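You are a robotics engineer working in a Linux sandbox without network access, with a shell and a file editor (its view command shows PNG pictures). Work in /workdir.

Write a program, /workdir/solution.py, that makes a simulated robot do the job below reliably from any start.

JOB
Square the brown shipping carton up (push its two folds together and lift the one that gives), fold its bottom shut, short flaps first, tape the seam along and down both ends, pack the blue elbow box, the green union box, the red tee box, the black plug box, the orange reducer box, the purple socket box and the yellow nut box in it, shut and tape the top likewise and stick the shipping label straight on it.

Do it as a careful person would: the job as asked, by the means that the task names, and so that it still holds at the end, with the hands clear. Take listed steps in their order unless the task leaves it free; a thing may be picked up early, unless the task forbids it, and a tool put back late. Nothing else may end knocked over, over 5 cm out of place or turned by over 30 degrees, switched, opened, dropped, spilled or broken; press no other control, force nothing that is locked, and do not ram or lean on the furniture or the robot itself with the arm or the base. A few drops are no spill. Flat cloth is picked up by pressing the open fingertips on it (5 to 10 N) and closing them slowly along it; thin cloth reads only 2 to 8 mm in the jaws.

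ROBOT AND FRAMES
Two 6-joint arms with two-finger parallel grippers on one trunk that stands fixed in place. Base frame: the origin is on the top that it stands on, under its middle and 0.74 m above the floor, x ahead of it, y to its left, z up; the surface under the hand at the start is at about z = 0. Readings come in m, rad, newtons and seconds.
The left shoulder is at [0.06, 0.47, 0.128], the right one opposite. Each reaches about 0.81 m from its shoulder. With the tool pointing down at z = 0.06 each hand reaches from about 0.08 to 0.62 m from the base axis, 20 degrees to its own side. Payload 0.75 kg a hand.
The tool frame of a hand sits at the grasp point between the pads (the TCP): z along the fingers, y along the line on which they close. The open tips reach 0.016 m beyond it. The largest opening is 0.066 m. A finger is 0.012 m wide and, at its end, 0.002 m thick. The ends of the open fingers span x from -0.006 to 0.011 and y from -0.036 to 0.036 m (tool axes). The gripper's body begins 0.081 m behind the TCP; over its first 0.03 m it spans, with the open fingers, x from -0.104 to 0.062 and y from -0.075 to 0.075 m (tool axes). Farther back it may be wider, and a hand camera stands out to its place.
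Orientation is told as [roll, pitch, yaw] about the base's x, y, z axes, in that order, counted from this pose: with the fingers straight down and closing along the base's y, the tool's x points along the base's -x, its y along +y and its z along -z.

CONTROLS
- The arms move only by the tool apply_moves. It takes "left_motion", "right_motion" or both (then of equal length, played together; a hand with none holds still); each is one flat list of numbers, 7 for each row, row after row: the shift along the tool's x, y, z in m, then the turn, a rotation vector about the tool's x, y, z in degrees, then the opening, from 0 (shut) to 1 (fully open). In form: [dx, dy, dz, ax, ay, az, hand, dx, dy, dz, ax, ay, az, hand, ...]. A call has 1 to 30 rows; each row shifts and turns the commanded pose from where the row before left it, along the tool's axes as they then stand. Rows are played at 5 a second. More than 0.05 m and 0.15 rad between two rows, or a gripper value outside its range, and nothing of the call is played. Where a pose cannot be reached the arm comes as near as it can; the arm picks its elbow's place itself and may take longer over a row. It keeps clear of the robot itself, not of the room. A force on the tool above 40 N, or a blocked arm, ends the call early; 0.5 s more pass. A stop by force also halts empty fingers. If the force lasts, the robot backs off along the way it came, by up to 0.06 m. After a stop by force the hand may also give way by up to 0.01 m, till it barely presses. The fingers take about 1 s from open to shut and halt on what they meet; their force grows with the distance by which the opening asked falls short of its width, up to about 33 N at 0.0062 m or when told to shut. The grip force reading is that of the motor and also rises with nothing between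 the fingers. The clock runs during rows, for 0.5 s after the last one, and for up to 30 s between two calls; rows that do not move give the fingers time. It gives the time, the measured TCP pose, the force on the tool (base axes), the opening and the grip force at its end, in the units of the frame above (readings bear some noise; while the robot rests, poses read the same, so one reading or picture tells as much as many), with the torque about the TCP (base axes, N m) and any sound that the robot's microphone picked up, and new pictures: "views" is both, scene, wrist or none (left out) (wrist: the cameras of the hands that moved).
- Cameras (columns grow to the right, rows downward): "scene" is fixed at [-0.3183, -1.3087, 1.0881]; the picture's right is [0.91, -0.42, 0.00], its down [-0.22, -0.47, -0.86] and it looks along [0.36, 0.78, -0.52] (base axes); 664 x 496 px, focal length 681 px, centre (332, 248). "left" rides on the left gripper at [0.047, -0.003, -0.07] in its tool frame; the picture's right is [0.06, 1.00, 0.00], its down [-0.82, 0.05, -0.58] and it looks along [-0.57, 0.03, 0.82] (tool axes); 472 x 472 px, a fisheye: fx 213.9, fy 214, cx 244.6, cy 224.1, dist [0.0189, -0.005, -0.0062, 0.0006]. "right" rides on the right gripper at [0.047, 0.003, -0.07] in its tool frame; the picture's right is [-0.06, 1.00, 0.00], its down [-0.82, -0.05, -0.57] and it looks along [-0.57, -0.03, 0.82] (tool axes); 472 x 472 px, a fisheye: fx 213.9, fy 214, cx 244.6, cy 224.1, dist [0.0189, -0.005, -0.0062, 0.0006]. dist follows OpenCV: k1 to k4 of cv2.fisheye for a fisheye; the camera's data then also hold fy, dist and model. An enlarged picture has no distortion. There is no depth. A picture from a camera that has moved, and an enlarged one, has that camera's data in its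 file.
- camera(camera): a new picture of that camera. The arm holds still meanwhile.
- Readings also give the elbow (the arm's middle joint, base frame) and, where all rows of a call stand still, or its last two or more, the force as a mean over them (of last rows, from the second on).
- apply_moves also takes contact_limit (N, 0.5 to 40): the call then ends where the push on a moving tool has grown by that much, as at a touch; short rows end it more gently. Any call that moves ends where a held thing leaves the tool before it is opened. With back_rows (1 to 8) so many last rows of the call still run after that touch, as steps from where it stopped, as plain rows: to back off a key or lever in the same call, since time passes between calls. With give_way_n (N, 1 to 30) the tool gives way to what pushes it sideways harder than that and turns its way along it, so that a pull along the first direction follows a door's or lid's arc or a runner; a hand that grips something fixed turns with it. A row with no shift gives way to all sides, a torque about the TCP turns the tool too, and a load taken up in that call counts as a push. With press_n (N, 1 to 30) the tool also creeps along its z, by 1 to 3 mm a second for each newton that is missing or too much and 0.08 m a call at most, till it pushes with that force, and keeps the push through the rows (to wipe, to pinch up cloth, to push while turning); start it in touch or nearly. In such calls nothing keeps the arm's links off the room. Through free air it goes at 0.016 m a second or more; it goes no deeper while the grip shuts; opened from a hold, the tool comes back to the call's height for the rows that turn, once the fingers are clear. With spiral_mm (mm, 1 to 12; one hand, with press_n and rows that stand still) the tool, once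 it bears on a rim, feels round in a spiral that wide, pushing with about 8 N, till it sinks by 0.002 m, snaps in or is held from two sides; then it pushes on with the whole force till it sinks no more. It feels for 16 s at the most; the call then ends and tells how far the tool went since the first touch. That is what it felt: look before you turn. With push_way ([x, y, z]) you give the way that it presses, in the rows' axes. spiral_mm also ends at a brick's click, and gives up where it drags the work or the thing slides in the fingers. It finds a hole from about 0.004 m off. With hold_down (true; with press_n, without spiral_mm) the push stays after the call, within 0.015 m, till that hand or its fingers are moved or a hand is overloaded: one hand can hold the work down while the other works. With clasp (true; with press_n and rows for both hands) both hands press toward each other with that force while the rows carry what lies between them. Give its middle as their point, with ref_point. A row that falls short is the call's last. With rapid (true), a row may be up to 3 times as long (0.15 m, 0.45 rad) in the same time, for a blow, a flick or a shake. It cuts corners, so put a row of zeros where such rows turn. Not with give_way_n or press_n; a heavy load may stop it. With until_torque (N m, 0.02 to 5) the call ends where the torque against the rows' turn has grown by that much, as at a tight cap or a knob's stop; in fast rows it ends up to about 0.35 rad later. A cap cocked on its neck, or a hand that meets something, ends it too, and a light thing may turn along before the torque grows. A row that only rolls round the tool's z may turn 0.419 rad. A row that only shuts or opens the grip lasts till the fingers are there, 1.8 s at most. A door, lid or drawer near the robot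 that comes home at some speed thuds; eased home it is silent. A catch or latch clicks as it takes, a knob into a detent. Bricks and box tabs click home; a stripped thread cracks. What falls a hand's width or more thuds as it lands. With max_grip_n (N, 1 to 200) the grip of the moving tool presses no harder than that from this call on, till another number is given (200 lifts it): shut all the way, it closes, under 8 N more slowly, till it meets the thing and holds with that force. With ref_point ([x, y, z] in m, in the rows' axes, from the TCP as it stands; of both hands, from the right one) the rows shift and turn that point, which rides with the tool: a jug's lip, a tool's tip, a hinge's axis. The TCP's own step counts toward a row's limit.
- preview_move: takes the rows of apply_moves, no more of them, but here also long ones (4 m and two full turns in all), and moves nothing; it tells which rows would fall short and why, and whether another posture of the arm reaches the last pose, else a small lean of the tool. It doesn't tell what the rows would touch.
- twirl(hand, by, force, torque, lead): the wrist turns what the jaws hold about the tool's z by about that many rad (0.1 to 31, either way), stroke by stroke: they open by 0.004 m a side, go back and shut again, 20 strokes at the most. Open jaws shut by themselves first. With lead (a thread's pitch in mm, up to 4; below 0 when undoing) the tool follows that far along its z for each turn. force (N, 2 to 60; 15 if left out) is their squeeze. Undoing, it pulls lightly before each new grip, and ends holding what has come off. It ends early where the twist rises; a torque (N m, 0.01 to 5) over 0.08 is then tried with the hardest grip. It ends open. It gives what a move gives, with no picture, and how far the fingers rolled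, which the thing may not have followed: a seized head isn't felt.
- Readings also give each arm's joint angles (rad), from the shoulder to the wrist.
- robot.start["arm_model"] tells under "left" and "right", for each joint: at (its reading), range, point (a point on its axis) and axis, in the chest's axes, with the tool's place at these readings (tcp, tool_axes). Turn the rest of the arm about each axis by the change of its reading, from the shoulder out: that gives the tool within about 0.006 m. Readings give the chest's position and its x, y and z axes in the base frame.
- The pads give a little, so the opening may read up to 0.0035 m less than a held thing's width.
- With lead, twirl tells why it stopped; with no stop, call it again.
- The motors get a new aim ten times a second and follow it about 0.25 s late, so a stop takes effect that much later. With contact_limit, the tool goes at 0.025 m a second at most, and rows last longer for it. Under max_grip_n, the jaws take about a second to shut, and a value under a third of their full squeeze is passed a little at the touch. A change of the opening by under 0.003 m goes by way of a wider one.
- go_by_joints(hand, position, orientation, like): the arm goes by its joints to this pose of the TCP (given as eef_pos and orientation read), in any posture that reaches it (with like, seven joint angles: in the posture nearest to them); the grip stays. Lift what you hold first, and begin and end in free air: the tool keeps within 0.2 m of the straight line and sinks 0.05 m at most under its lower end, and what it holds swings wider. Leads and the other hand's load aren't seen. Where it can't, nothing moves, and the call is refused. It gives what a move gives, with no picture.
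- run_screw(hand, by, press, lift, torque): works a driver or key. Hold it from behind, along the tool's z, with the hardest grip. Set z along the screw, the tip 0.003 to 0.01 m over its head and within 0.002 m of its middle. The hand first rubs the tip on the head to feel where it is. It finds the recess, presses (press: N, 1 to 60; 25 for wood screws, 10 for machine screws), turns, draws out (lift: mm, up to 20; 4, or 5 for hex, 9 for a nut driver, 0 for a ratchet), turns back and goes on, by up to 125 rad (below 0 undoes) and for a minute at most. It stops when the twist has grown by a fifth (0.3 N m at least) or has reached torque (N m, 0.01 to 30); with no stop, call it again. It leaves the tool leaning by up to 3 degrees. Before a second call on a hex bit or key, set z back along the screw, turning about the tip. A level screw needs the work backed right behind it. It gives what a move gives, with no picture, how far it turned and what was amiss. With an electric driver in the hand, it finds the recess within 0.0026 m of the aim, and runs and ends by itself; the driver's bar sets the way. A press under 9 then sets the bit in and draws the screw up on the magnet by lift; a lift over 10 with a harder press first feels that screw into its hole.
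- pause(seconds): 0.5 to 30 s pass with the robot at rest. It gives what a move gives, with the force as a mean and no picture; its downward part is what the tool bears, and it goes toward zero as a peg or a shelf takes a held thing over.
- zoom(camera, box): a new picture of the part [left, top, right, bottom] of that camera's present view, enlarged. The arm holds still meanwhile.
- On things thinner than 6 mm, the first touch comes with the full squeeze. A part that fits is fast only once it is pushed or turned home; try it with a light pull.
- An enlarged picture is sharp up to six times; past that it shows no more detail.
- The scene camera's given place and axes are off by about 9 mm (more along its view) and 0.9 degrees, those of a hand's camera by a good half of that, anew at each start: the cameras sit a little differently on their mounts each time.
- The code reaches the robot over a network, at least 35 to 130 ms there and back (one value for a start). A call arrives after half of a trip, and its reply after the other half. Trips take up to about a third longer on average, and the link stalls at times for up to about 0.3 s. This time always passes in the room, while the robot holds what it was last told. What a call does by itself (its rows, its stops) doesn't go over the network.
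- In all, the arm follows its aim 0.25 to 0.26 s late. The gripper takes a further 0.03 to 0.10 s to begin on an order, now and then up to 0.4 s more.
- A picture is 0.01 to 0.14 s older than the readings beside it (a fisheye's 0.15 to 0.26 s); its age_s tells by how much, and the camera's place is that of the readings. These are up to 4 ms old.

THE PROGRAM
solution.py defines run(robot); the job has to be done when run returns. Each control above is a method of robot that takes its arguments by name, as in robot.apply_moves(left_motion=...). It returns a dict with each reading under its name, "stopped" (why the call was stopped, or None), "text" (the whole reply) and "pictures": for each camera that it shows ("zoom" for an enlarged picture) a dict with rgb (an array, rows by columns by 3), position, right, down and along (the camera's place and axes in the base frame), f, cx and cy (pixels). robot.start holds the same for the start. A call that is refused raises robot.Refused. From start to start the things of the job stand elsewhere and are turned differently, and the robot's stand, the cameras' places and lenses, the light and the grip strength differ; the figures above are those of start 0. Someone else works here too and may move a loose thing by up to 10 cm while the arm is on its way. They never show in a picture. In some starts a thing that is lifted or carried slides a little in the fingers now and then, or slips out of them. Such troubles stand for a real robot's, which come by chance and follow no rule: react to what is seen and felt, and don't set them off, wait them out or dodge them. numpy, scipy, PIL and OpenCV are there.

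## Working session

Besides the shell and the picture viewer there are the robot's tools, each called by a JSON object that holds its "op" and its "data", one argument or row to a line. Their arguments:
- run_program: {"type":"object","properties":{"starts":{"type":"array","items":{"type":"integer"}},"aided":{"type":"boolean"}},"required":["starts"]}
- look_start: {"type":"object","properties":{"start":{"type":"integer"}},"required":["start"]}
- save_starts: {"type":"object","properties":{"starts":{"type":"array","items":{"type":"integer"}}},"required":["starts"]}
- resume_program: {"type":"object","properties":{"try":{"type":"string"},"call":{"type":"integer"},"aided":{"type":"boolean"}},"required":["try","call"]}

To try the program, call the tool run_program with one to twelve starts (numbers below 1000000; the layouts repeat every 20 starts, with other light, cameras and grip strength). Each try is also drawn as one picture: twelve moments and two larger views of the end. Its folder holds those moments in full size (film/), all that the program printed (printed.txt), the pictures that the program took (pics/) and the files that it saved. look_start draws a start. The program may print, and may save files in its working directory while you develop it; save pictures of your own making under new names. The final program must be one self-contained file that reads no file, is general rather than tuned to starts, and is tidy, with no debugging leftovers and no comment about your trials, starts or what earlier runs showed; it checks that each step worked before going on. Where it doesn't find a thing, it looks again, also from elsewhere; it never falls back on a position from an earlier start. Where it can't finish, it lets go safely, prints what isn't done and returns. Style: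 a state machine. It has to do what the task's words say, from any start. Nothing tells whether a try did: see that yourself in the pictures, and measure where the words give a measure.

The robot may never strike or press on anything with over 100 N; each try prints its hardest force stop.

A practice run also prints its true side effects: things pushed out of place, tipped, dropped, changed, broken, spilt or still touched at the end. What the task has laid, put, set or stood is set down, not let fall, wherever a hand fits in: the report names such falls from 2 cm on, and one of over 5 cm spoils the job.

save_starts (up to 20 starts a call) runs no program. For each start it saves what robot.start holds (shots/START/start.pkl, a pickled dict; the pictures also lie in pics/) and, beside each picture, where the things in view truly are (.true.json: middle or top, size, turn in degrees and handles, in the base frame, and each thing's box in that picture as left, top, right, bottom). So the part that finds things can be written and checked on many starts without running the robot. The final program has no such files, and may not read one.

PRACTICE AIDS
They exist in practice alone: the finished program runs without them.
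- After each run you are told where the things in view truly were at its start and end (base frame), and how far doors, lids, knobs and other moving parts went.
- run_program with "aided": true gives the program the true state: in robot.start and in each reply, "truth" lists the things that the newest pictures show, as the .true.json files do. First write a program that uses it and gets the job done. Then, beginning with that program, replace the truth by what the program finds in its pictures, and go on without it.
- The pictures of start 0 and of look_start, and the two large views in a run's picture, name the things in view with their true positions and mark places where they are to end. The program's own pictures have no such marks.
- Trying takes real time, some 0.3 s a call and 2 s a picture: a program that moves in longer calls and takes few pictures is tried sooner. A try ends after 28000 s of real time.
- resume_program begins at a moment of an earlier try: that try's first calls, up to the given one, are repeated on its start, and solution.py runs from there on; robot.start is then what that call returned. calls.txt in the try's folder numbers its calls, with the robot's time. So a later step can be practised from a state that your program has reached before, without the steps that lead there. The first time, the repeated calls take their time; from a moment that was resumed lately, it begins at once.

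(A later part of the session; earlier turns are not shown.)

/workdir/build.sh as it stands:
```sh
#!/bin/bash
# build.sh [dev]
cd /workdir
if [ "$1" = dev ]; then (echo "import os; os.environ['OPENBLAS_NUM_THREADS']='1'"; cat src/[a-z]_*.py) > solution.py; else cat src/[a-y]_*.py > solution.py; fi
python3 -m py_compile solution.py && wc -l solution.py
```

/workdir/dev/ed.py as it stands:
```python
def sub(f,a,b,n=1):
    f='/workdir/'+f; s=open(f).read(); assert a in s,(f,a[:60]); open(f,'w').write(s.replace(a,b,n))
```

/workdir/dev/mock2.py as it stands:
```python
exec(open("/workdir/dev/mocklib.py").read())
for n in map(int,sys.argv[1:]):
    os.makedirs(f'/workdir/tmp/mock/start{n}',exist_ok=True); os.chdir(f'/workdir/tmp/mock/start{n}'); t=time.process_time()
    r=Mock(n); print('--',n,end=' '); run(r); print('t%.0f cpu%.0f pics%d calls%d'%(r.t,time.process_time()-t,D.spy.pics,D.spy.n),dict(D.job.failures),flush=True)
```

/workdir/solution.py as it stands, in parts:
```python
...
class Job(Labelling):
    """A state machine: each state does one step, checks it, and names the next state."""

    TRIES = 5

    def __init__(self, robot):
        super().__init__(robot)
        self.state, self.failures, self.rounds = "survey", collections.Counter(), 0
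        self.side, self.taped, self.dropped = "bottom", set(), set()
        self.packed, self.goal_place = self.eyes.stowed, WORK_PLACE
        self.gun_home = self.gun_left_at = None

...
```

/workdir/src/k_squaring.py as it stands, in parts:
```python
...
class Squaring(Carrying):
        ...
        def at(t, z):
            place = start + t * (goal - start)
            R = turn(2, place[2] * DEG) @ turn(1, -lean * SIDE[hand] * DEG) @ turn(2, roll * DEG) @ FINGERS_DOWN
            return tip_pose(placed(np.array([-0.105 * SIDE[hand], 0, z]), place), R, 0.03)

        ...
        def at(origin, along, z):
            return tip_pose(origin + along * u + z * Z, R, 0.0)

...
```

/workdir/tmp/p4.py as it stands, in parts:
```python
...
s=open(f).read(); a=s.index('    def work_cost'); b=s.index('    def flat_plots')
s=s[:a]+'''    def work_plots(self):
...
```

```bash
cd /workdir; cat src/n_turning.py src/o_packing.py src/p_label.py src/z_dev.py; cat dev/mocklib.py dev/lg.sh
```

```text
# ---------------------------------------------------------------- moving the carton between both hands

CARTON_PARTS = [("carton", part) for part in range(12)]
WORK_PLACE, TURNING_PLACE = np.array([0.33, 0.0, -62]), np.array([0.31, -0.04, 0.23])
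CLASP_BELOW, CLASP_PITCH, SQUEEZE = 0.011, 44, 0.01


class Turning(Taping):
    def clasping(self, hand, flip, slant, way):
        """The open fingertips press on both end walls and carry the carton to its place, rolling it over on the way."""
        state, goal = self.belief["carton"], self.goal_place
        first, azimuth = state[:3] - CLASP_BELOW * Z * (-1 if self.upright() else 1), state[3] / DEG
        last = np.r_[goal[:2], ON_BOTTOM + CLASP_BELOW if way else first[2]]

        def at(middle, azimuth, pitch=CLASP_PITCH, roll=0.0, gap=-SQUEEZE):
            site = Site(np.r_[middle, azimuth * DEG], hand)
            R = rot(heading(azimuth) * slant * DEG) @ site.axes(0, pitch, roll * SIDE[hand] + 180 * flip)
            return tip_pose(site.point(-END - CARD / 2 - gap - 0.006 * np.sin(pitch * DEG), 0, 0), R, FULL_OPENING)

        def toward(low, azimuth, t, share, roll):
            return at(low + t * (TURNING_PLACE - low), azimuth + t * (-85 - azimuth), share * CLASP_PITCH, roll)

        swing, turned = ((0, 1), (0.3, 1), (0.6, 1), (1, 0.9), (1, 0.45)), 180 * way
        if way:
            carry = ([toward(first + 0.09 * Z, azimuth, t, share, 0) for t, share in swing]
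                     + [at(TURNING_PLACE, -85, 0, way * roll) for roll in range(0, 181, 20)]
                     + [toward(last + 0.075 * Z, goal[2], t, share, turned) for t, share in swing[::-1]])
        else:
            carry = [at(first + t * (last - first) + 0.008 * Z, azimuth + t * wrap(goal[2] - azimuth, 360)) for t in (0, 0.5, 1)]
        return {"hover": [at(first + 0.05 * Z, azimuth, gap=0.035)], "meet": [at(first, azimuth, gap=0.02)],
                "squeeze": [at(first, azimuth)], "carry": carry, "down": [at(last - 0.004 * Z, goal[2], roll=turned)],
                "leave": [at(last, goal[2], roll=turned, gap=0.018), at(last + 0.07 * Z, goal[2], roll=turned, gap=0.035)]}

    def carry_carton(self, ways):
        """Bring the carton to its place: rolled over by one of the ways (1, -1), or as it stands (0)."""
        belief = self.belief
        ignore = CARTON_PARTS + self.packed
        variants = self.easiest(self.clasping, [dict.fromkeys(HANDS, [
            (abs(slant) / 200, flip, slant, way) for flip in (0, 1) for slant in (0, 20, -20, 35, -35, 50, -50)]) for way in ways], ignore)
        script = self.prepare("carton", self.clasping, variants, ignore)
        script.run("meet", step=0.016, slack=0.012)
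        script.run("squeeze", step=0.008)
        before = belief["carton"].copy()
        after = standing_carton(self.goal_place, True, skew=np.pi - before[SKEW])
        if ways == (0,):
            after[2], after[SKEW:] = before[2], before[SKEW:]
        belief.set("carton", after, np.r_[carton_noise(0.008, 4, 1.5, [1.5] * 4, 0.2, 0.001), np.full(4, 0.01)])
        self.eyes.doubts = [before]
        for name in set(self.packed) & set(belief.things()):
            p, R = belief.pose(name)
            moved = turn(2, after[3] - before[3])
            belief.set(name, as_state(after[:3] + moved @ (p - before[:3]), moved @ R), JUST_FOUND)
        script.run("carry", step=0.016)
        script.run("down", "leave", step=0.012)
        self.inspect("carton")

    def upright(self):
        return self.belief["carton"][2] < (ON_BOTTOM + ON_FLAPS) / 2

    def ease(self, job, place, upright):
        """The planner's score for folding or taping with the carton at a place; -1 if it cannot be done there."""
        belief = self.belief
        before, holder = belief.snapshot(), dict(belief.holder)
        if job == "fold":
            maker, variants, folds = self.shutting, self.STRADDLES, (0, CREASED)
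        else:
            maker, variants, folds = self.stroking, self.STROKES, (SPRUNG_BACK, TUCKED)
            belief["gun"][:], belief.holder["gun"] = GUN_HELD, "right"
        belief["carton"][:] = standing_carton(place, upright, *folds)
        score = self.score(maker, variants, [*UPPER_FLAPS, *BOXES], ["carton"])
        belief.restore(before)
        belief.holder = holder
        return score

    def best_place(self, jobs, upright, boxes=BOXES):
        """Where the carton stands free and suits the first of the jobs, and the others too if possible."""
        obstacles = self.obstacles() + self.belief.solids([n for n in boxes if n not in self.packed])
        outline = np.vstack([rim(2 * END, 2 * HALF, z) for z in (0.01, 0.06)]
                            + [rim(2 * END, 2 * HALF + 2 * FLAP - 0.02, 0.11)] * upright)
        ranked = []
        for place in map(np.array, itertools.product(np.arange(0.27, 0.36, 0.02), np.arange(-0.06, 0.13, 0.02), range(-74, -49, 6))):
            gap = gaps_to(placed(outline, place), obstacles).min()
            if gap > 0.01:
                ranked.append((0.1 * norm((place - WORK_PLACE) / [0.04, 0.05, 10]) + 25 * max(0, 0.03 - gap), place))
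        best = np.inf, None
        for cost, place in sorted(ranked, key=lambda r: r[0])[:70]:
            for weight, job in zip((3, 1), jobs):
                if cost < best[0]:
                    cost += weight * max(0, 0.65 - self.ease(job, place, upright))
            best = min(best, (cost, place), key=lambda r: r[0])
        if best[0] > 3:
            raise Trouble("there is no room to work on the carton")
        return best[1]

    def suit_carton_to(self, *jobs):
        """Shift the carton if the first of the jobs is hard to do where it stands."""
        place, upright = place_of(self.belief["carton"]), self.upright()
        ease = self.ease(jobs[0], place, upright)
        if ease < 0.3:
            self.goal_place = self.best_place(jobs, upright)
            if self.ease(jobs[0], self.goal_place, upright) > ease + 0.15:
                self.carry_carton((0,))


# ---------------------------------------------------------------- packing

SLOTS = [(s, w) for w in (-0.033, 0.033) for s in (0.028, -0.028)]


class Packing(Turning):
    def in_carton(self, name):
        return name not in self.belief.holder and name not in self.eyes.unsure and self.eyes.over_carton(self.belief.pose(name)[0])

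    def level_at(self, s, w):
        """The height of what lies in the carton under a box that is set down here."""
        site = self.site("left")
        points = site.point(s, w, 0) * FLAT + rim(0.03, 0.046, 1.0, 3) @ site.R.T
        solids = self.belief.solids(self.packed)
        return max([CARTON_FLOOR] + [1 - cast(point, -Z[None], solids)[0][0] for point in points if solids])

    def packing(self, hand, name, slot, lean, righted):
        """Boxes go in across the seam, with the hand's camera over the nearer long wall."""
        site, (s, w) = self.site("left"), slot
        down = frame(-Z, np.sign(w) * site.R[:, 0])
        held = down @ attitude(self.belief[name])
        _, narrow, level = stance(held)
        level = turn(2, wrap(azimuth_of(site.R[:, 0]) - azimuth_of(level[:, narrow]), 180) * DEG) @ level
        spot = site.point(s, w, 0) * FLAT
        outward = cross(unit((spot - SHOULDER[hand]) * FLAT), Z) * DEG
        R = rot(lean * outward) @ rot(righted * rotvec(level @ held.T)) @ held
        place = self.holding(name, spot + (self.level_at(s, w) + np.abs(R[2]) @ BOX_SIZE / 2 + 0.003) * Z, R)
        opened = min(FULL_OPENING, self.arms.width(hand) + 0.012)
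        hover = Pose(site.middle * FLAT + 0.235 * Z, rot((22 + lean / 2) * outward) @ place.R, 0.0)
        above = Pose(place.p * FLAT + 0.145 * Z, rot((4 + lean / 2) * outward) @ place.R, 0.0)
        return {"hover": [hover], "above": [above, Pose(place.p + 0.03 * Z, place.R, 0.0)], "down": [place],
                "open": [place._replace(opening=opened)] * 2,
                "leave": [above._replace(opening=opened), hover._replace(opening=opened)]}

    def pack_box(self, name):
        belief = self.belief
        if name not in belief.holder:
            if name in self.eyes.unsure:
                return self.inspect(name, ["left"])
            if not self.can_grip(name):
                return self.take_box_aside(name, self.carton_plots())
            self.pick_box(name)
        levels = [self.level_at(*slot) for slot in SLOTS]
        variants = [(20 * (level - min(levels)) + 0.02 * k + lean / 30 + 0.5 * (1 - righted), name, slot, lean, righted)
                    for k, (slot, level) in enumerate(zip(SLOTS, levels)) if level < min(levels) + 0.02
                    for lean in (0, 5, 10, 15) for righted in (1, 0.5, 0)]
        belief.loosen(name, IN_HAND * [1, 0.2, 1, 0.3, 0.3, 3])
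        script = self.prepare("carton", self.packing, {"left": variants}, touch=["carton", *self.packed])
        floor = self.level_at(*script.variants["left"][1])
        script.run("above", step=0.02, slack=0.012)
        script.run("down", step=0.012)
        self.set_free(name, floor)
        script.run("open", "leave", step=0.025)
        if not self.eyes.study([self.eyes.look("left")]).confirms(name):
            self.inspect(name, ["left"], pitch=80)

    def carton_plots(self):
        state = self.belief["carton"]
        return [plot(state, state[3], LENGTH + 0.14, WIDTH + 0.24)]


# ---------------------------------------------------------------- the label

BITE, LABEL_ASIDE, DROOP = 0.016, 0.028, 38


class Labelling(Packing):
    def label_grip(self, hand, flip, slant, pitch):
        """Pinch the end of the label that stands out from the feeder, and peel it upward."""
        p, R = self.belief.pose("feeder")
        edge = p + R @ (LABEL_ON_FEEDER - LABEL_LENGTH / 2 * Y)
        tool_R = rolled(frame(heading(azimuth_of(R[:, 1]) + slant, pitch), Z), flip)

        def at(inward, up, opening):
            return tip_pose(edge + (BITE + inward) * R[:, 1] + up * Z, tool_R, opening)

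        return {"hover": [at(-0.05, 0.06, 0.033)], "in": [at(-0.035, 0, 0.033), at(0, 0, 0.033)],
                "peel": [at(x, z, 0.0) for x, z in ((-0.005, 0.015), (-0.02, 0.03), (-0.04, 0.05), (-0.04, 0.09), (0, 0.15))]}

    def label_on_feeder(self, views):
        p, R = self.belief.pose("feeder")
        points = p + (LABEL_ON_FEEDER + rim(0.066, 0.1, 0, 6)) @ R.T
        return max(likeness(view.sample(view.pixels(points)[None]), "paper").mean() for view in views) > 0.6

    def pick_label(self):
        arms, belief = self.arms, self.belief
        self.inspect("feeder", ["right"])
        variants = [(abs(slant) / 150 + abs(pitch - 25) / 60, flip, slant, pitch)
                    for flip in (0, 1) for slant in (0, -15, 15, -28, 28, -40) for pitch in (25, 33, 42)]
        script = self.prepare("feeder", self.label_grip, {"right": variants})
        script.run("in", step=0.012, slack=0.008)
        arms.grip(right=0.0)
        p, R = belief.pose("feeder")
        belief.set("label", as_state(p + R @ LABEL_ON_FEEDER, R), np.zeros(6))
        arms.hold("label", "right", IN_HAND)
        script.run("peel", step=0.008)
        if self.label_on_feeder([self.eyes.look("right")]):
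            belief.let_go("label", np.zeros(6))
            belief.absent.add("label")
            raise Trouble("the label stayed on the feeder")
        belief.set("bare feeder", belief["feeder"].copy(), JUST_FOUND)
        belief.absent.add("feeder")

    def sticking(self, hand, side, flip=0, azimuth=0):
        """The right hand lays the label's free end down first; the left one presses it on from end to end."""
        site, w = self.site("left"), side * LABEL_ASIDE
        if hand == "left":
            def press(s, z):
                return tip_pose(site.top(s, w, z), site.axes(azimuth, 60, 180 * flip), 0.02)

            return {"hover": [press(-0.085, 0.11)], "lay": [], "far": [press(-0.045, 0.025), press(-0.045, -0.006)],
                    "middle": [press(-0.045, 0.02), press(-0.005, 0.02), press(-0.005, -0.008)], "open": [], "draw": [],
                    "near": [press(-0.005, 0.025), press(0.04, 0.03), press(0.04, -0.006)],
                    "leave": [press(0.04, 0.03), press(-0.06, 0.12)]}
        flat = site.R @ turn(2, 90 * DEG)

        def at(s, z, opening=0.0):
            return self.holding("label", site.top(s + BITE - LABEL_LENGTH / 2, w, z), flat, opening)

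        return {"hover": [at(0.03, 0.11)], "lay": [at(0.022, 0.07), at(0.036, 0.045), at(0.045, 0.02), at(0.047, 0.009)],
                "open": [at(0.047, 0.013, 0.016)] * 3, "draw": [at(0.07, 0.013, 0.016), at(0.1, 0.013, 0.016), at(0.14, 0.07, 0.016)]}

    def stick_label(self):
        belief = self.belief
        variants = self.easiest(self.sticking, [
            {"right": [(0.1 * (side < 0), side)],
             "left": [(abs(azimuth + 20) / 80, side, flip, azimuth) for flip in (0, 1) for azimuth in (-20, -5, -35)]}
            for side in (1, -1)], touch=["carton"])
        script = self.prepare("carton", self.sticking, variants)
        side = script.variants["right"][0]
        script.run("lay", "far", "middle", step=0.01)
        site = self.site("left")
        belief.let_go("label", np.zeros(6))
        belief.set("label", as_state(site.top(0.006, side * LABEL_ASIDE, 0.001), site.R @ turn(2, 90 * DEG)), JUST_FOUND)
        script.run("open", "draw", step=0.008)
        script.run("near", "leave", step=0.012)




# ================================================================ development hooks (not in the final program)
import json, os, pickle, re, time, traceback, copyreg
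from scipy.optimize import least_squares
np.set_printoptions(precision=3, suppress=True, linewidth=250)
PRE = 'brown shipping carton'


class Spy:
    def __init__(s, robot):
        s.r = robot; s.start = robot.start; s.Refused = robot.Refused; s.truth = {}; s.base = 0; s.t = robot.start.get('time_s', 0); s.n = 0; s.note(robot.start); s.pics = 0
    def note(s, r):
        for t in r.get('truth') or []: s.truth[t['name']] = dict(t, n=s.n)
        s.t = r.get('time_s', s.t)
    def __getattr__(s, k):
        f = getattr(s.r, k)
        def g(**a):
            s.n += 1
            try: r = f(**a)
            except s.Refused as e: say('REFUSED', k, str(e)[:200]); raise
            s.note(r); s.pics += k in ('camera', 'zoom')
            extra = [l for l in (r.get('text') or '').split('\n') if l and not l.startswith(('left', 'right', 'chest', 'time', 'stops so far', 'hardest press'))] if k not in ('camera', 'zoom') else []
            if r.get('stopped') or extra: say('   ', k, 'STOP' if r.get('stopped') else '', r.get('stopped') or '', ' / '.join(extra)[:260])
            return r
        return g


class D:
    spy = job = log = None; cfg = {}; looks = 0; start = 0


def say(*a):
    if D.log is None: return
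    print('#%d t%.0f' % (D.spy.n, D.spy.t), *a, file=D.log, flush=True)


def mm(v): return (np.asarray(v) * 1000).round().astype(int)


def true_name(n):
    if n in BOXES: return next((k for k in D.spy.truth if k.startswith(n) and k.endswith('box')), None)
    return {'gun': 'red tape gun', 'feeder': 'label feeder', 'label': 'shipping label'}.get(n)


def carton_truth(since):
    T = {n: t for n, t in D.spy.truth.items() if n.startswith(PRE) and t['n'] >= since}; a = None; fl = []
    for n, t in sorted(T.items()):
        if n.endswith('wall'): a = 180 - t['now'] if 'back' in n else t['now']
        if n.endswith('flap') and abs(t['now']) > 1.5: fl.append('%s%s%d' % (n[22], n.split()[4][0].upper(), round(t['now'])))
    c = T.get(PRE); w = {n.split()[3]: np.array(t['centre']) for n, t in T.items() if n.endswith('wall')}
    if c: w['front'] = np.array(c['centre'])
    mid = (w['front'] + w['back']) / 2 if 'front' in w and 'back' in w else (w['left'] + w['right']) / 2 if 'left' in w and 'right' in w else None
    return 'TRUE %s yaw%s tilt%s a%s %s' % (None if mid is None else mm(mid), c and c['yaw'], c and c['tilt'], a and round(a), ' '.join(fl))


def carton_text(b):
    c = b['carton']; return 'carton %s %s sk%.0f up%s' % (mm(c[:3]), (c[3:6] / DEG).round().astype(int), c[6] / DEG, (c[7:11] / DEG).round().astype(int))


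def draw(view, match, path):
    im = np.clip(view.rgb * 205, 0, 255).astype('u1'); k = 0
    for o in getattr(match, 'outlines', []):
        n = len(o.point)
        if o.view is view:
            for u, a, c in zip(view.pixels(o.point), match.matched[k:k + n], match.counted[k:k + n]):
                cv2.circle(im, tuple((u * 16).astype(int)), 17, (0, 255, 0) if a else (255, 0, 0) if c else (255, 0, 255), -1, cv2.LINE_AA, 4)
        k += n
    cv2.putText(im, os.path.basename(path)[:-4], (4, 16), 0, 0.55, (255, 255, 0), 2)
    cv2.imwrite(path, im[..., ::-1], [cv2.IMWRITE_JPEG_QUALITY, 88])


def wrap_method(cls, name, after=None, before=None):
    f = getattr(cls, name)
    def g(self, *a, **k):
        ctx = before(self, *a, **k) if before else None
        r = f(self, *a, **k)
        if after: after(self, r, ctx, *a, **k)
        return r
    setattr(cls, name, g)


def before_study(e, views, *a, **k):
    D.looks += 1
    if D.cfg.get('save', 1):
        os.makedirs('looks', exist_ok=True)
        pickle.dump((e.belief.__dict__, [(v.camera, v.packed, v.balls, v.white) for v in views], a, k, (e.tumbled, e.unsure, e.doubts, e.stowed, e.floors), D.spy.truth), open('looks/%03d.pkl' % D.spy.n, 'wb'))
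    return time.process_time()


def after_study(e, m, t0, views, *a, **k):
    b = e.belief; since = D.spy.n - len(views) + 1; out = []
    for n in b.things():
        s, g = m.tally(n)
        if s >= 8 or g >= 8:
            t = D.spy.truth.get(true_name(n)); err = ''
            if t and t['n'] >= since and n != 'feeder':
                d = b.pose(n)[0] - t['centre']
                if norm(d) > 0.012 or n in b.holder: err = str(mm(d)).replace(' ', ',').replace(',,', ',').replace(',,', ',')
            if err or g < 0.7 * s or n == 'carton': out.append('%s %d/%d%s' % (n[:3] if n in THINGS else n[0] + 'f', g, s, err))
    say('look', ''.join(v.camera[0] for v in views), '%.1fs' % (time.process_time() - t0), ' '.join(out), 'UNSURE %s' % sorted(e.unsure) if e.unsure else '')
    if m.tally('carton')[0] > 40 and D.job.state not in ('survey', 'pack') and len(views) > 1: say('     ', carton_text(b), '|', carton_truth(since))
    if D.cfg.get('save', 1):
        for v in views: draw(v, m, 'looks/%03d_%s.jpg' % (D.spy.n, v.camera[0]))


def after_view(e, v, ctx, camera, picture):
    v.packed = dict(picture, rgb=cv2.imencode('.png', picture['rgb'], [cv2.IMWRITE_PNG_COMPRESSION, 1])[1])


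def after_follow(a, r, ctx, *args, **k):
    hs = [h for h in HANDS if h in k]
    say('  ', getattr(D, 'stage', ''), ' '.join('%s%s w%.0f' % (h[0], mm(a.held_back(h)), a.width(h) * 1000) for h in hs), carton_truth(D.spy.n) if D.cfg.get('truth') else '')


def script_run(self, *names, _run=Script.run, **k):
    for n in names:
        D.stage = n; _run(self, n, **k); D.stage = ''
        if n in D.cfg.get('snap', ()): snap(n)


def snap(tag, camera='scene', at=None, radius=0.22):
    e = D.job.eyes; v = e.close_up(D.job.belief.pose('carton')[0] + 0.03 * Z if at is None else at, radius, camera); os.makedirs('looks', exist_ok=True)
    draw(v, None, 'looks/%03d_%s.jpg' % (D.spy.n, tag.replace(' ', '_'))); say('      snap', tag, carton_truth(D.spy.n))


def job_step(self, _step=Job.step):
    say('=====', self.state, 'cpu %.0f pics %d real %.0f' % (time.process_time(), D.spy.pics, time.time() - D.t0))
    if self.state in D.cfg.get('stop', ()): self.state = 'done'; return
    _step(self)
    checkpoint(self)


def checkpoint(job):
    own = lambda o: {k: v for k, v in o.__dict__.items() if k not in ('robot', 'belief', 'arms', 'eyes', 'whole', 'keep_out')}
    whole = {c: (v.packed, v.white) for c, v in job.eyes.whole.items()}
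    pickle.dump((D.spy.n, D.spy.t, own(job), own(job.arms), own(job.eyes), job.belief.__dict__, whole), open('ck_%03d_%s.pkl' % (D.spy.n, job.state), 'wb'))


def unpack(p): return dict(p, rgb=cv2.imdecode(p['rgb'], 1))


def run(robot):
    m = re.search(r'start(\d+)', os.getcwd()); D.start = int(m.group(1)) if m else getattr(robot, 'number', 0); D.t0 = time.time()
    D.cfg = json.load(open('/workdir/tmp/cfg.json')); D.log = open('log.txt', 'w'); D.spy = spy = Spy(robot)
    if not hasattr(D, 'wrapped'):
        D.wrapped = 1
        if type(robot).__name__ != 'Mock': wrap_method(Eyes, 'study', after_study, before_study); wrap_method(Eyes, 'view', after_view)
        wrap_method(Eyes, 'seek', lambda e, r, c, n, v: r and say('   found', n, mm(e.belief[n][:3]), (e.belief[n][3:6] / DEG).round()))
        wrap_method(Arms, 'follow', after_follow)
        wrap_method(Handwork, 'go', before=lambda j, ch: say('  go', ' '.join('%s %.2f %s q%s' % (h[0], c.score, str([np.round(x, 2).tolist() if isinstance(x, (float, np.ndarray)) else x for x in c.option[2]]) if len(c.option) > 2 else '', c.start.round(1)) for h, c in ch.items())))
        wrap_method(Job, 'recover', before=lambda j: say('TROUBLE', ' < '.join('%s:%d' % (f.name, f.lineno) for f in traceback.extract_tb(__import__('sys').exc_info()[2])[::-1] if f.name not in ('g', 'step')), '::', __import__('sys').exc_info()[1]))
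        wrap_method(Surveying, 'find_side_wall', lambda j, *a: say('   wall', j.arms.walls))
        wrap_method(Turning, 'best_place', lambda j, r, c, jobs, up, **k: say('   place', jobs, r, [round(j.ease(x, r, up), 2) for x in jobs]))
        Script.run = script_run; Job.step = job_step
        exec(open('/workdir/dev/extra.py').read(), globals())
    resumed = robot.start.get('time_s', 1) > 0
    if resumed:
        spy.n, spy.t, j, a, e, b, whole = pickle.load(open('/workdir/tmp/resume_%d.pkl' % D.start, 'rb')); spy.start = a['reply']
    D.job = job = Job(spy)
    if resumed:
        job.__dict__.update(j); job.arms.__dict__.update(a); job.eyes.__dict__.update(e); job.belief.__dict__.update(b); job.failures.clear(); job.eyes.stowed = job.packed
        for c, (p, w) in whole.items():
            v = job.eyes.whole[c] = View(unpack(p), c, job.belief, np.zeros((0, 4)), w); v.packed = p
            if c != 'scene': v.in_tool = CAMERA_AXES[c]
        job.state = D.cfg.get('state', job.state)
    try: job.run()
    except Exception as x: say('CRASH', repr(x)[:200], ' < '.join('%s:%s:%d' % (os.path.basename(f.filename)[:3], f.name, f.lineno) for f in traceback.extract_tb(x.__traceback__)[::-1])); print('CRASH', repr(x)[:200])
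    say('END cpu %.0f pics %d real %.0f' % (time.process_time(), spy.pics, time.time() - D.t0), dict(job.failures))
"""kinematic mock: python3 dev/mock2.py start..."""
import sys,os,glob,json,pickle
os.environ['OPENBLAS_NUM_THREADS']='1'
for _f in sorted(glob.glob('/workdir/src/[a-z]_*.py')): exec(compile(open(_f).read(),_f,'exec'))
class Refused(Exception): pass
class Mock:
    mock=1; Refused=Refused
    def __init__(s,n):
        s.number=n; s.start=pickle.load(open(f'/workdir/shots/{n}/start.pkl','rb')); s.q={h:read_joints(s.start,h) for h in HANDS}; s.cmd={h:read_pose(s.start,h) for h in HANDS}; s.o={h:0.066 for h in HANDS}; s.t=0
    def reply(s):
        r={'stopped':None,'text':'heard: rip snap' if D.job.state=='tape' else '','time_s':s.t}
        for h in HANDS:
            q=D.job.arms.aim[h]; p,R=forward(h,q); st=as_state(p,R@FINGERS_DOWN); w=s.o[h]; fn=[f.name for f in traceback.extract_stack()]
            if w<0.001:
                held=D.job.belief.held_by(h)
                w=0.04 if held in BOXES or 'pick_box' in fn and h=='left' else 0 if held=='label' else 0.022 if held=='gun' or 'pick_gun' in fn and h=='right' else 0.003 if 'stand_up' in fn else 0
            r.update({h+'_eef_pos':p,h+'_orientation':st[[4,5,3]],h+'_width':w,h+'_contact_force':[0,-25,0],h+'_joint angles':np.insert(q*([-1,1,1,-1,1,-1] if h=='left' else 1),2,0)})
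        return r
    def apply_moves(s,**k):
        for h in HANDS:
            if h+'_motion' in k:
                m=np.reshape(k[h+'_motion'],(-1,7)); assert len(m)<=30 and np.linalg.norm(m[:,:3],axis=1).max()<=0.05 and np.linalg.norm(m[:,3:6],axis=1).max()*DEG<=0.15; s.o[h]=m[-1,6]*0.066; n=len(m)
        s.t+=n*0.2+0.6; return s.reply()
    def pause(s,seconds): s.t+=seconds; return s.reply()
    def go_by_joints(s,**k): return s.reply()
class Yes(Match):
    def confirms(s,*a,**k): return True
    def tally(s,*a,**k): return 100,100
def mstudy(s,views,**k): D.spy.pics+=len(views); s.unsure.clear(); return Yes()
def msurvey(j):
    n=D.start; T={}; rng=np.random.default_rng(n+D.cfg.get('seed',0)); b=j.belief
    for f in glob.glob(f'/workdir/shots/{n}/pics/*.true.json'): T.update({t['name']:t for t in json.load(open(f))['things']})
    for h in HANDS: b[h][:]=rng.normal(size=30)*ARM_SPREAD*0.8
    L=T['shipping label']; y=L['yaw']; b.set('feeder',[*(np.array(L['centre'])+0.026*heading(y+90))[:2],0.0365,y*DEG,0,0],JUST_FOUND)
    g=T.get('red tape gun',dict(centre=[0.4,-0.45,0.029],yaw=rng.uniform(-13,22))); b.set('gun',[*g['centre'],g['yaw']*DEG,0,0],JUST_FOUND)
    c=T[PRE]; m=np.array(c['centre'])+0.075*heading(c['yaw']); b.set('carton',lying_carton(m,c['yaw']*DEG,2*DEG),np.full(15,0.001))
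    far=placed(rim(0.37,0.254,0),place_of(b['carton']))[:,0].max(); b.set('leaflet',[max(0.47,far+0.015,*[t['centre'][0]+0.05 for n_,t in T.items() if n_.endswith('box') and t['centre'][1]<0.25]),0.03,0,0,0,30*DEG],JUST_FOUND)
    for k,name in enumerate(BOXES):
        t=next((t for n_,t in T.items() if n_.startswith(name) and n_.endswith('box')),None)
        if t: b.set(name,[*t['centre'],t['yaw']*DEG,0,0],JUST_FOUND)
    for name in BOXES:
        if name not in b:
            b.set(name,[0.1,0.25,0.018,1,0,0],JUST_FOUND); b[name][[0,1,3]]=j.free_spots(name,[plot(BENCH_MIDDLE,0,0.1,0.1)])[0]*[1,1,DEG]
    j.arms.walls[1]=[.63,.585,.635,.585,.585,.635,.635,.635,.605,.635,.635,.585,.635,.635,.635,.585,.685,.628,.635,.585][n]-0.002
    j.rest(*HANDS)
snap=lambda *a,**k:None
Eyes.look=Eyes.close_up=lambda s,*a,**k:None; Eyes.study=mstudy; Job.survey=msurvey; Job.label_on_feeder=lambda *a:False; Handwork.bear_down=lambda *a,**k:None
exec(open('/workdir/dev/mock_extra.py').read())

def setup(n,place=(0.33,0,-62),upright=False,upper=(0,0,0,0)):
    os.makedirs('/workdir/tmp/mock/x',exist_ok=True); os.chdir('/workdir/tmp/mock/x'); D.start=n; D.spy=Spy(Mock(n)); D.job=j=Job(D.spy); msurvey(j); b=j.belief
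    for h in HANDS: b[h][:]=0
    b.absent.update(BOXES); j.goal_place=np.array(place,float)
    b.set('carton',np.r_[place[:2],ON_BOTTOM if upright else ON_FLAPS,place[2]*DEG,0,0,88*DEG,np.array(upper)*DEG,np.full(4,90*DEG*upright)],np.full(15,1e-3)); return j
def why(j,h,stages,ignore=(),touch=('carton',)):
    a=j.arms; names=[(n,k) for n,ps in stages.items() for k in range(len(ps))]; poses=[p for ps in stages.values() for p in ps]; room=Room(a,h,ignore,touch,other=False); out=[]
    for q in a.postures_for(h,poses[0]):
        path=[q]
        for p in poses[1:]:
            path.append(a.solve(h,p,path[-1]))
            if path[-1] is None: break
        if path[-1] is None: out.append('lost@%s%d'%names[len(path)-1]); continue
        P=np.array(path); m=np.minimum(P-JOINT_LOW,JOINT_HIGH-P); m[:,2]=np.minimum(m[:,2],P[:,2]-0.3); m=np.column_stack([m,np.abs(P[:,4])-0.06]); i,k=np.unravel_index(m.argmin(),m.shape)
        g=room.gaps(P,np.array([p.opening or 0 for p in poses]),True); out.append('m%.2f j%d@%s%d g%d@%s%d'%(m.min(),k,*names[i],g.min()*1000,*names[g.argmin()]))
    return ' | '.join(out) or 'out of reach'
#!/bin/bash
# lg.sh run_start from to [width] : compact log lines between call numbers
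awk -v a=${2:-0} -v b=${3:-99999} '{n=substr($1,2)+0; if(n>=a&&n<=b)print}' /workdir/runs/$1/log.txt | sed -e 's/TRUE None yawNone tiltNone aNone//; s/TRUE None/T/; s/TRUE/T/; s/yawNone tiltNone//; s/aNone//; s/  */ /g; s/\[ /[/g; s/hardest press of base, trunk or arm so far/HP/; s/the readings are from after the stop//g; s/the commanded pose is now the measured one//g' | grep -v "apply_moves stops so far: [0-9]* *$" | cut -c1-${4:-170}
```

```bash
cd /workdir; cat > tmp/p90.py <<'E'
import sys; sys.path.insert(0,'/workdir/dev')
from ed import sub
sub('l_flaps','at(10, 0.012, 0.08), at(-10, 0.025, 0.11)]}','at(10, 0.012, 0.08), at(0, 0.025, 0.105)]}')
E
cat dev/ed.py; python3 tmp/p90.py; grep -n "0.105)" src/l_flaps.py; echo '{"truth":1,"snap":["long","edge","down","carry","lay","near"]}' > tmp/cfg.json; ./build.sh dev; python3 dev/mock2.py 15 | tail -3; cat src/k_squaring.py
```

```text
def sub(f,a,b,n=1):
    f='/workdir/'+f; s=open(f).read(); assert a in s,(f,a[:60]); open(f,'w').write(s.replace(a,b,n))
3098 solution.py
fold (bottom): the left arm has no way to do this
Not done: fold
t197 cpu16 pics39 calls83 {'fold (bottom)': 5}
# ---------------------------------------------------------------- squaring the carton up

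FLAT_LENGTH, FLAT_DEPTH = LENGTH + WIDTH, 2 * ON_FLAPS
RAISED, OVERFOLD = 80, 49
POP_FORCE, WRIST_YIELD = 23.0, 0.45


def placed(points, place):
    """Points of the carton's frame, for a place (x, y, azimuth in degrees)."""
    return points @ turn(2, place[2] * DEG).T + [place[0], place[1], 0]


def place_of(state):
    return np.array([state[0], state[1], state[3] / DEG])


def standing_carton(place, upright, long=0, short=0, skew=np.pi / 2):
    """The state of the carton on its shut bottom, or else bottom up on its straight top flaps."""
    return np.r_[place[:2], ON_BOTTOM if upright else ON_FLAPS, place[2] * DEG, 0, 0, skew,
                 np.array([long, short] * 2 + [90 * upright] * 4) * DEG]


def carton_noise(shift=0.0, yaw=0.0, skew=0.0, upper=(0, 0, 0, 0), tilt=0.0, lift=0.0):
    return np.r_[shift, shift, lift, np.array([yaw, tilt, tilt, skew, *upper]) * DEG]


class Squaring(Carrying):
    def obstacles(self):
        return self.belief.solids([n for n in ("feeder", "leaflet", "gun") if n in self.belief
                                   and n not in self.belief.holder]) + FIXTURES

    def work_plots(self):
        return [plot(np.r_[self.goal_place[:2], 0], (self.goal_place[2] + turned) * DEG, 0.36, 0.2) for turned in (0, 45, 90, 135)]

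    def flat_plots(self, place):
        """The bench that is needed for sliding the flat carton to a place and for the left hand beside it."""
        start = place_of(self.belief["carton"])
        stops = [start + t * (place - start) for t in (0.25, 0.6, 1)]
        plots = [plot(np.r_[stop[:2], 0], stop[2] * DEG, FLAT_LENGTH + 0.012, FLAT_DEPTH + 0.012) for stop in stops]
        return plots + [plot(placed(-(FLAT_LENGTH / 2 + 0.06) * X, place), place[2] * DEG, 0.13, 0.05)]

    def flat_place(self):
        """Where the flat carton is best opened: near where it lies, with room for both hands at its folds."""
        belief, obstacles = self.belief, self.obstacles()
        start, outline = place_of(belief["carton"]), rim(FLAT_LENGTH, FLAT_DEPTH, 0.008)
        boxes = np.array([belief.pose(name)[0] for name in BOXES])
        now = gaps_to(placed(outline, start), obstacles).min()
        ranked = []
        for place in [start, *map(np.array, itertools.product((0.27, 0.3, 0.33), np.arange(0, 0.25, 0.02), range(-110, -69, 10)))]:
            gaps = [gaps_to(placed(outline, start + t * (place - start)), obstacles).min() for t in (0.2, 0.5, 1)]
            beside = gaps_to(placed(np.array([[FLAT_LENGTH / 2 + 0.08, 0, 0.05]]), place), obstacles)[0]
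            if min(gaps) > min(now, 0.008) - 0.002 and gaps[2] > 0.012 and beside > 0.03:
                moved = norm((place - start) / [0.2, 0.2, 50])
                ranked.append((moved + 0.5 * (moved > 0) + 0.25 * (gaps_to(boxes, self.flat_plots(place)) < 0.03).sum(), place))
        best = None
        for cost, place in sorted(ranked, key=lambda r: r[0])[:120]:
            if best is not None and cost > best[0]:
                break
            flat = lying_carton(place, place[2] * DEG, FOLDED_FLAT)
            opened = lying_carton(placed(-WIDTH / 2 * X, place), place[2] * DEG, 85 * DEG)
            score = self.score(lambda h, *v: self.squaring(h, *v, flat), self.FLIPS, ("carton", *BOXES))
            if score > 0:
                score = min(score, self.score(lambda h, *v: self.standing_up(h, *v, opened), self.PINCHES, ("carton", *BOXES)))
            if score < 0:
                continue
            cost += 2.5 * max(0, 0.75 - score)
            if best is None or cost < best[0]:
                best = cost, place
        if best is None:
            raise Trouble("there is no room to open the carton")
        return best[1]

    def sliding(self, hand, lean, roll, goal):
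        start = place_of(self.belief["carton"])

        def at(t, z):
            place = start + t * (goal - start)
            R = turn(2, place[2] * DEG) @ turn(1, -lean * SIDE[hand] * DEG) @ turn(2, roll * DEG) @ FINGERS_DOWN
            return tip_pose(placed(np.array([-0.105 * SIDE[hand], 0, z]), place), R, 0.03)

        top = 2 * CARD + 0.001
        return {"hover": [at(0, 0.08)], "down": [at(0, 0.03), at(0, top)],
                "slide": [at(t, top) for t in (0.5, 1)], "leave": [at(1, 0.08)]}

    def slide_flat(self, goal):
        """Drag the flat carton with both hands' fingertips pressed on it."""
        arms = self.arms
        variants = [(abs(lean - 15) / 100, lean, roll, goal) for lean in (15, 0, 25) for roll in (0, 180, 90, -90)]
        script = self.prepare("carton", self.sliding, dict.fromkeys(HANDS, variants))
        script.run("down")
        self.bear_down(HANDS, 0.0035)
        sunk = {h: arms.pose(h).p[2] - script.stages[h]["down"][-1].p[2] for h in HANDS}
        state = self.belief["carton"]
        way = norm(goal[:2] - state[:2])
        self.belief.loosen("carton", carton_noise(0.005 + 0.1 * way, 3))
        state[[0, 1, 3]] = goal * [1, 1, DEG]
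        arms.follow(step=0.01, **{h: [pose._replace(p=pose.p + sunk[h] * Z) for pose in script.stages[h]["slide"]] for h in HANDS})
        script.run("leave", step=0.025)
        self.inspect("carton")

    def make_room(self):
        """Carry boxes aside and slide the flat carton to where both of its folds can be reached."""
        goal = self.flat_place()
        for _ in range(3):
            self.clear_boxes(self.flat_plots(goal) + self.work_plots())
            if norm((place_of(self.belief["carton"]) - goal) / [0.015, 0.012, 5]) < 1:
                return
            self.slide_flat(goal)
        raise Trouble("the flat carton does not slide to its place")

    FLIPS = dict.fromkeys(HANDS, [(0, False), (0, True)])

    def squaring(self, hand, flip, state=None, height=0.008, push=0.012, bench=0.0):
        """The left fingertips stand as a stop at one fold; the right ones push the other fold and lift it."""
        state = self.belief["carton"] if state is None else state
        u = heading(state[3] / DEG)
        left_fold = state[:3] * FLAT - (LENGTH + WIDTH * np.cos(state[SKEW])) / 2 * u + bench * Z
        pivot = left_fold + (LENGTH - 0.007) * u
        R = rolled(frame(heading(state[3] / DEG + 90 - 90 * SIDE[hand], 55), -u), flip)

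        def at(origin, along, z):
            return tip_pose(origin + along * u + z * Z, R, 0.0)

        def arc(radius, angles):
            return [at(pivot, radius * np.cos(a * DEG), radius * np.sin(a * DEG)) for a in angles]

        if hand == "left":
            over = arc(LENGTH + 0.001, 180 - np.linspace(0, OVERFOLD, 9))
            return {"hover": [at(left_fold, -0.012, 0.07)], "down": [at(left_fold, -0.008, 0.02), at(left_fold, -0.008, 0.0)],
                    "over": over[1:], "back": over[-2::-1], "leave": [at(left_fold, -0.035, 0.07), at(left_fold, -0.03, 0.15)]}
        fold = pivot + WIDTH * np.cos(state[SKEW]) * u
        upright = arc(0.143, [RAISED])[0]
        pressed = height + WRIST_YIELD * push
        return {"hover": [at(fold, 0.025, 0.07)], "down": [at(fold, 0.025, 0.02), at(fold, 0.025, 0.0)],
                "meet": [at(fold, 0.025, height + 0.003), at(fold, 0.025, height), at(fold, 0.001, height)],
                "push": [at(fold, -push, pressed)],
                "lift": [at(fold, -push - d, pressed + z) for d, z in ((0.001, 0.012), (0.003, 0.028), (0.006, 0.04))],
                "undo": [at(fold, -0.002, height + 0.01), at(fold, 0.007, height + 0.002), at(fold, 0.025, height + 0.002)],
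                "raise": arc(0.143, (30, 45, 60, 70)), "brace": [upright], "over": [], "back": [],
                "away": [upright._replace(p=upright.p + 0.05 * u)],
                "leave": [upright._replace(p=upright.p + 0.06 * u + 0.04 * Z)]}

    def expect_lying(self, left_fold, skew, doubt):
        """The carton lies on its front wall, opened to about this angle."""
        belief = self.belief
        yaw = belief["carton"][3]

        def state(angle):
            return lying_carton(left_fold + (LENGTH + WIDTH * np.cos(angle * DEG)) / 2 * heading(yaw / DEG), yaw, angle * DEG)

        belief.set("carton", state(skew), np.r_[carton_noise(0.004, 2, 0.5, [0.5] * 4, 0.3, 0.001), np.full(4, 0.01)])
        belief.stretch("carton", (state(skew + doubt) - state(skew - doubt)) / 2)
        return state

    def pop(self, variants, bench, left_fold):
        """Push the folds together and lift the right one, with the fingertips at one height after another."""
        flat = self.belief["carton"].copy()
        for height in (0.008, 0.0062, 0.0097, 0.0045):
            push = 0.012
            for stages in (("meet", "push"), ("push",), ("push",)):
                script = self.script(lambda h, flip: self.squaring(h, flip, flat, height, push, bench[h]), variants)
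                script.run(*stages, step=0.005)
                lacking = POP_FORCE - self.arms.reply["right_contact_force"] @ heading(flat[3] / DEG)
                if lacking < 2 or push >= 0.028:
                    break
                push = min(0.028, push + lacking / 1000)
            script.run("lift", step=0.005)
            lying = self.expect_lying(left_fold, 18, 5)
            self.glance("carton", ["right"], guesses=[lying(2), lying(9), lying(28)])
            if self.belief["carton"][SKEW] > 7 * DEG:
                return script
            script.run("undo", step=0.008)
            self.expect_lying(left_fold, 2, 1)
        raise Trouble("the fold did not give")

    def square(self):
        """Push the folds together, lift the one that gives, and bend the walls past square so that they stay."""
        arms, belief = self.arms, self.belief
        script = self.prepare("carton", self.squaring, self.FLIPS)
        script.run("down")
        self.bear_down(HANDS, 0.002)
        bench = {h: (arms.pose(h).p + arms.pose(h).R @ TIP_AT + arms.held_back(h))[2] for h in HANDS}
        left_fold = (arms.pose("left").p + arms.pose("left").R @ TIP_AT) * FLAT
        script = self.pop(script.variants, bench, left_fold)
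        self.expect_lying(left_fold, RAISED, 10)
        script.run("raise", step=0.01)
        for hold in (0.5, 30, 0.5):
            script.run("brace", "over")
            arms.pause(hold)
            script.run("back", "away")
        script.run("leave", step=0.025)
        lying = self.expect_lying(left_fold, RAISED, 6)
        self.inspect("carton", guesses=[lying(angle) for angle in (2, 30, 50, 65)])
        if belief["carton"][SKEW] < 66 * DEG:
            raise Trouble("the carton did not stay square")

    PINCHES = {"left": [(abs(slant - 45) / 60, flip, slant) for flip in (False, True) for slant in (45, 55, 35)]}

    def standing_up(self, hand, flip, slant, state=None):
        """Pinch the uppermost of the near flaps and swing the carton up onto its far flaps."""
        state = self.belief["carton"] if state is None else state
        goal, skew = self.goal_place, state[SKEW]
        grip = np.array([WIDTH / 2 * np.cos(skew) - 0.025, WIDTH / 2 * np.sin(skew) + CARD / 2, LONG_HINGE + 0.044])
        foot = np.array([0, -state[2], -ON_FLAPS])
        first = state[:3] + attitude(state) @ foot
        last = placed(foot * FLAT, goal)

        def at(t, lift, opening, back=0.0):
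            R = turn(2, state[3] + t * wrap(goal[2] * DEG - state[3])) @ turn(0, (1 - t) * np.pi / 2)
            dip = 8 * DEG * max(0, 1 - 3 * t)
            fingers = np.array([np.cos(slant * DEG), -np.sin(dip), -np.sin(slant * DEG)])
            tool_R = R @ rolled(frame(fingers, Y), flip)
            return Pose(first + t * (last - first) + lift * Z + R @ (grip - foot) - back * tool_R[:, 2], tool_R, opening)

        return {"hover": [at(0, 0, 0.05, 0.085)], "in": [at(0, 0, 0.05)],
                "swing": [at(t, 0.02, 0.0) for t in np.arange(1, 10) / 9], "down": [at(1, -0.001, 0.0)],
                "open": [at(1, 0, 0.045)] * 2, "leave": [at(1, 0.03, 0.045, 0.07)]}

    def stand_up(self):
        arms, belief = self.arms, self.belief
        self.rest("right")
        script = self.prepare("carton", self.standing_up, self.PINCHES, ignore=[("carton", i) for i in range(12)])
        script.run("in", step=0.02, slack=0.008)
        arms.grip(left=0.0)
        if not 0.001 < arms.width("left") < 0.007:
            arms.grip(left=0.05)
            raise Trouble("the flap was missed")
        lying = belief["carton"].copy()
        standing = standing_carton(self.goal_place, False, skew=lying[SKEW])
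        belief.set("carton", standing, np.r_[carton_noise(0.008, 5, 4, [2] * 4, 0.3, 0.001), np.full(4, 0.02)])
        self.eyes.doubts = [lying]
        script.run("swing", step=0.02)
        script.run("down", "open", "leave", step=0.015)
        self.inspect("carton")
        if abs(belief["carton"][4]) > 10 * DEG:
            raise Trouble("the carton does not stand")

Traceback (most recent call last):
  File "/workdir/tmp/p90.py", line 3, in <module>
    sub('l_flaps','at(10, 0.012, 0.08), at(-10, 0.025, 0.11)]}','at(10, 0.012, 0.08), at(0, 0.025, 0.105)]}')
    ~~~^^^^^^^^^^^^^^^^^^^^^^^^^^^^^^^^^^^^^^^^^^^^^^^^^^^^^^^^^^^^^^^^^^^^^^^^^^^^^^^^^^^^^^^^^^^^^^^^^^^^^^
  File "/workdir/dev/ed.py", line 2, in sub
    f='/workdir/'+f; s=open(f).read(); assert a in s,(f,a[:60]); open(f,'w').write(s.replace(a,b,n))
                       ~~~~^^^
FileNotFoundError: [Errno 2] No such file or directory: '/workdir/l_flaps'
```

```bash
cd /workdir; cat > dev/ed.py <<'E'
def sub(f,a,b,n=1):
    f='/workdir/'+(f if '/' in f else 'src/'+f+'.py'); s=open(f).read(); assert a in s,(f,a[:60]); open(f,'w').write(s.replace(a,b,n))
E
python3 tmp/p90.py; ./build.sh dev; python3 dev/mock2.py 15 | tail -3; sed -i 's/TRIES = 5/TRIES = 3/' solution.py
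```

```text
3098 solution.py
-- 15 t781 cpu30 pics165 calls299 {}
```

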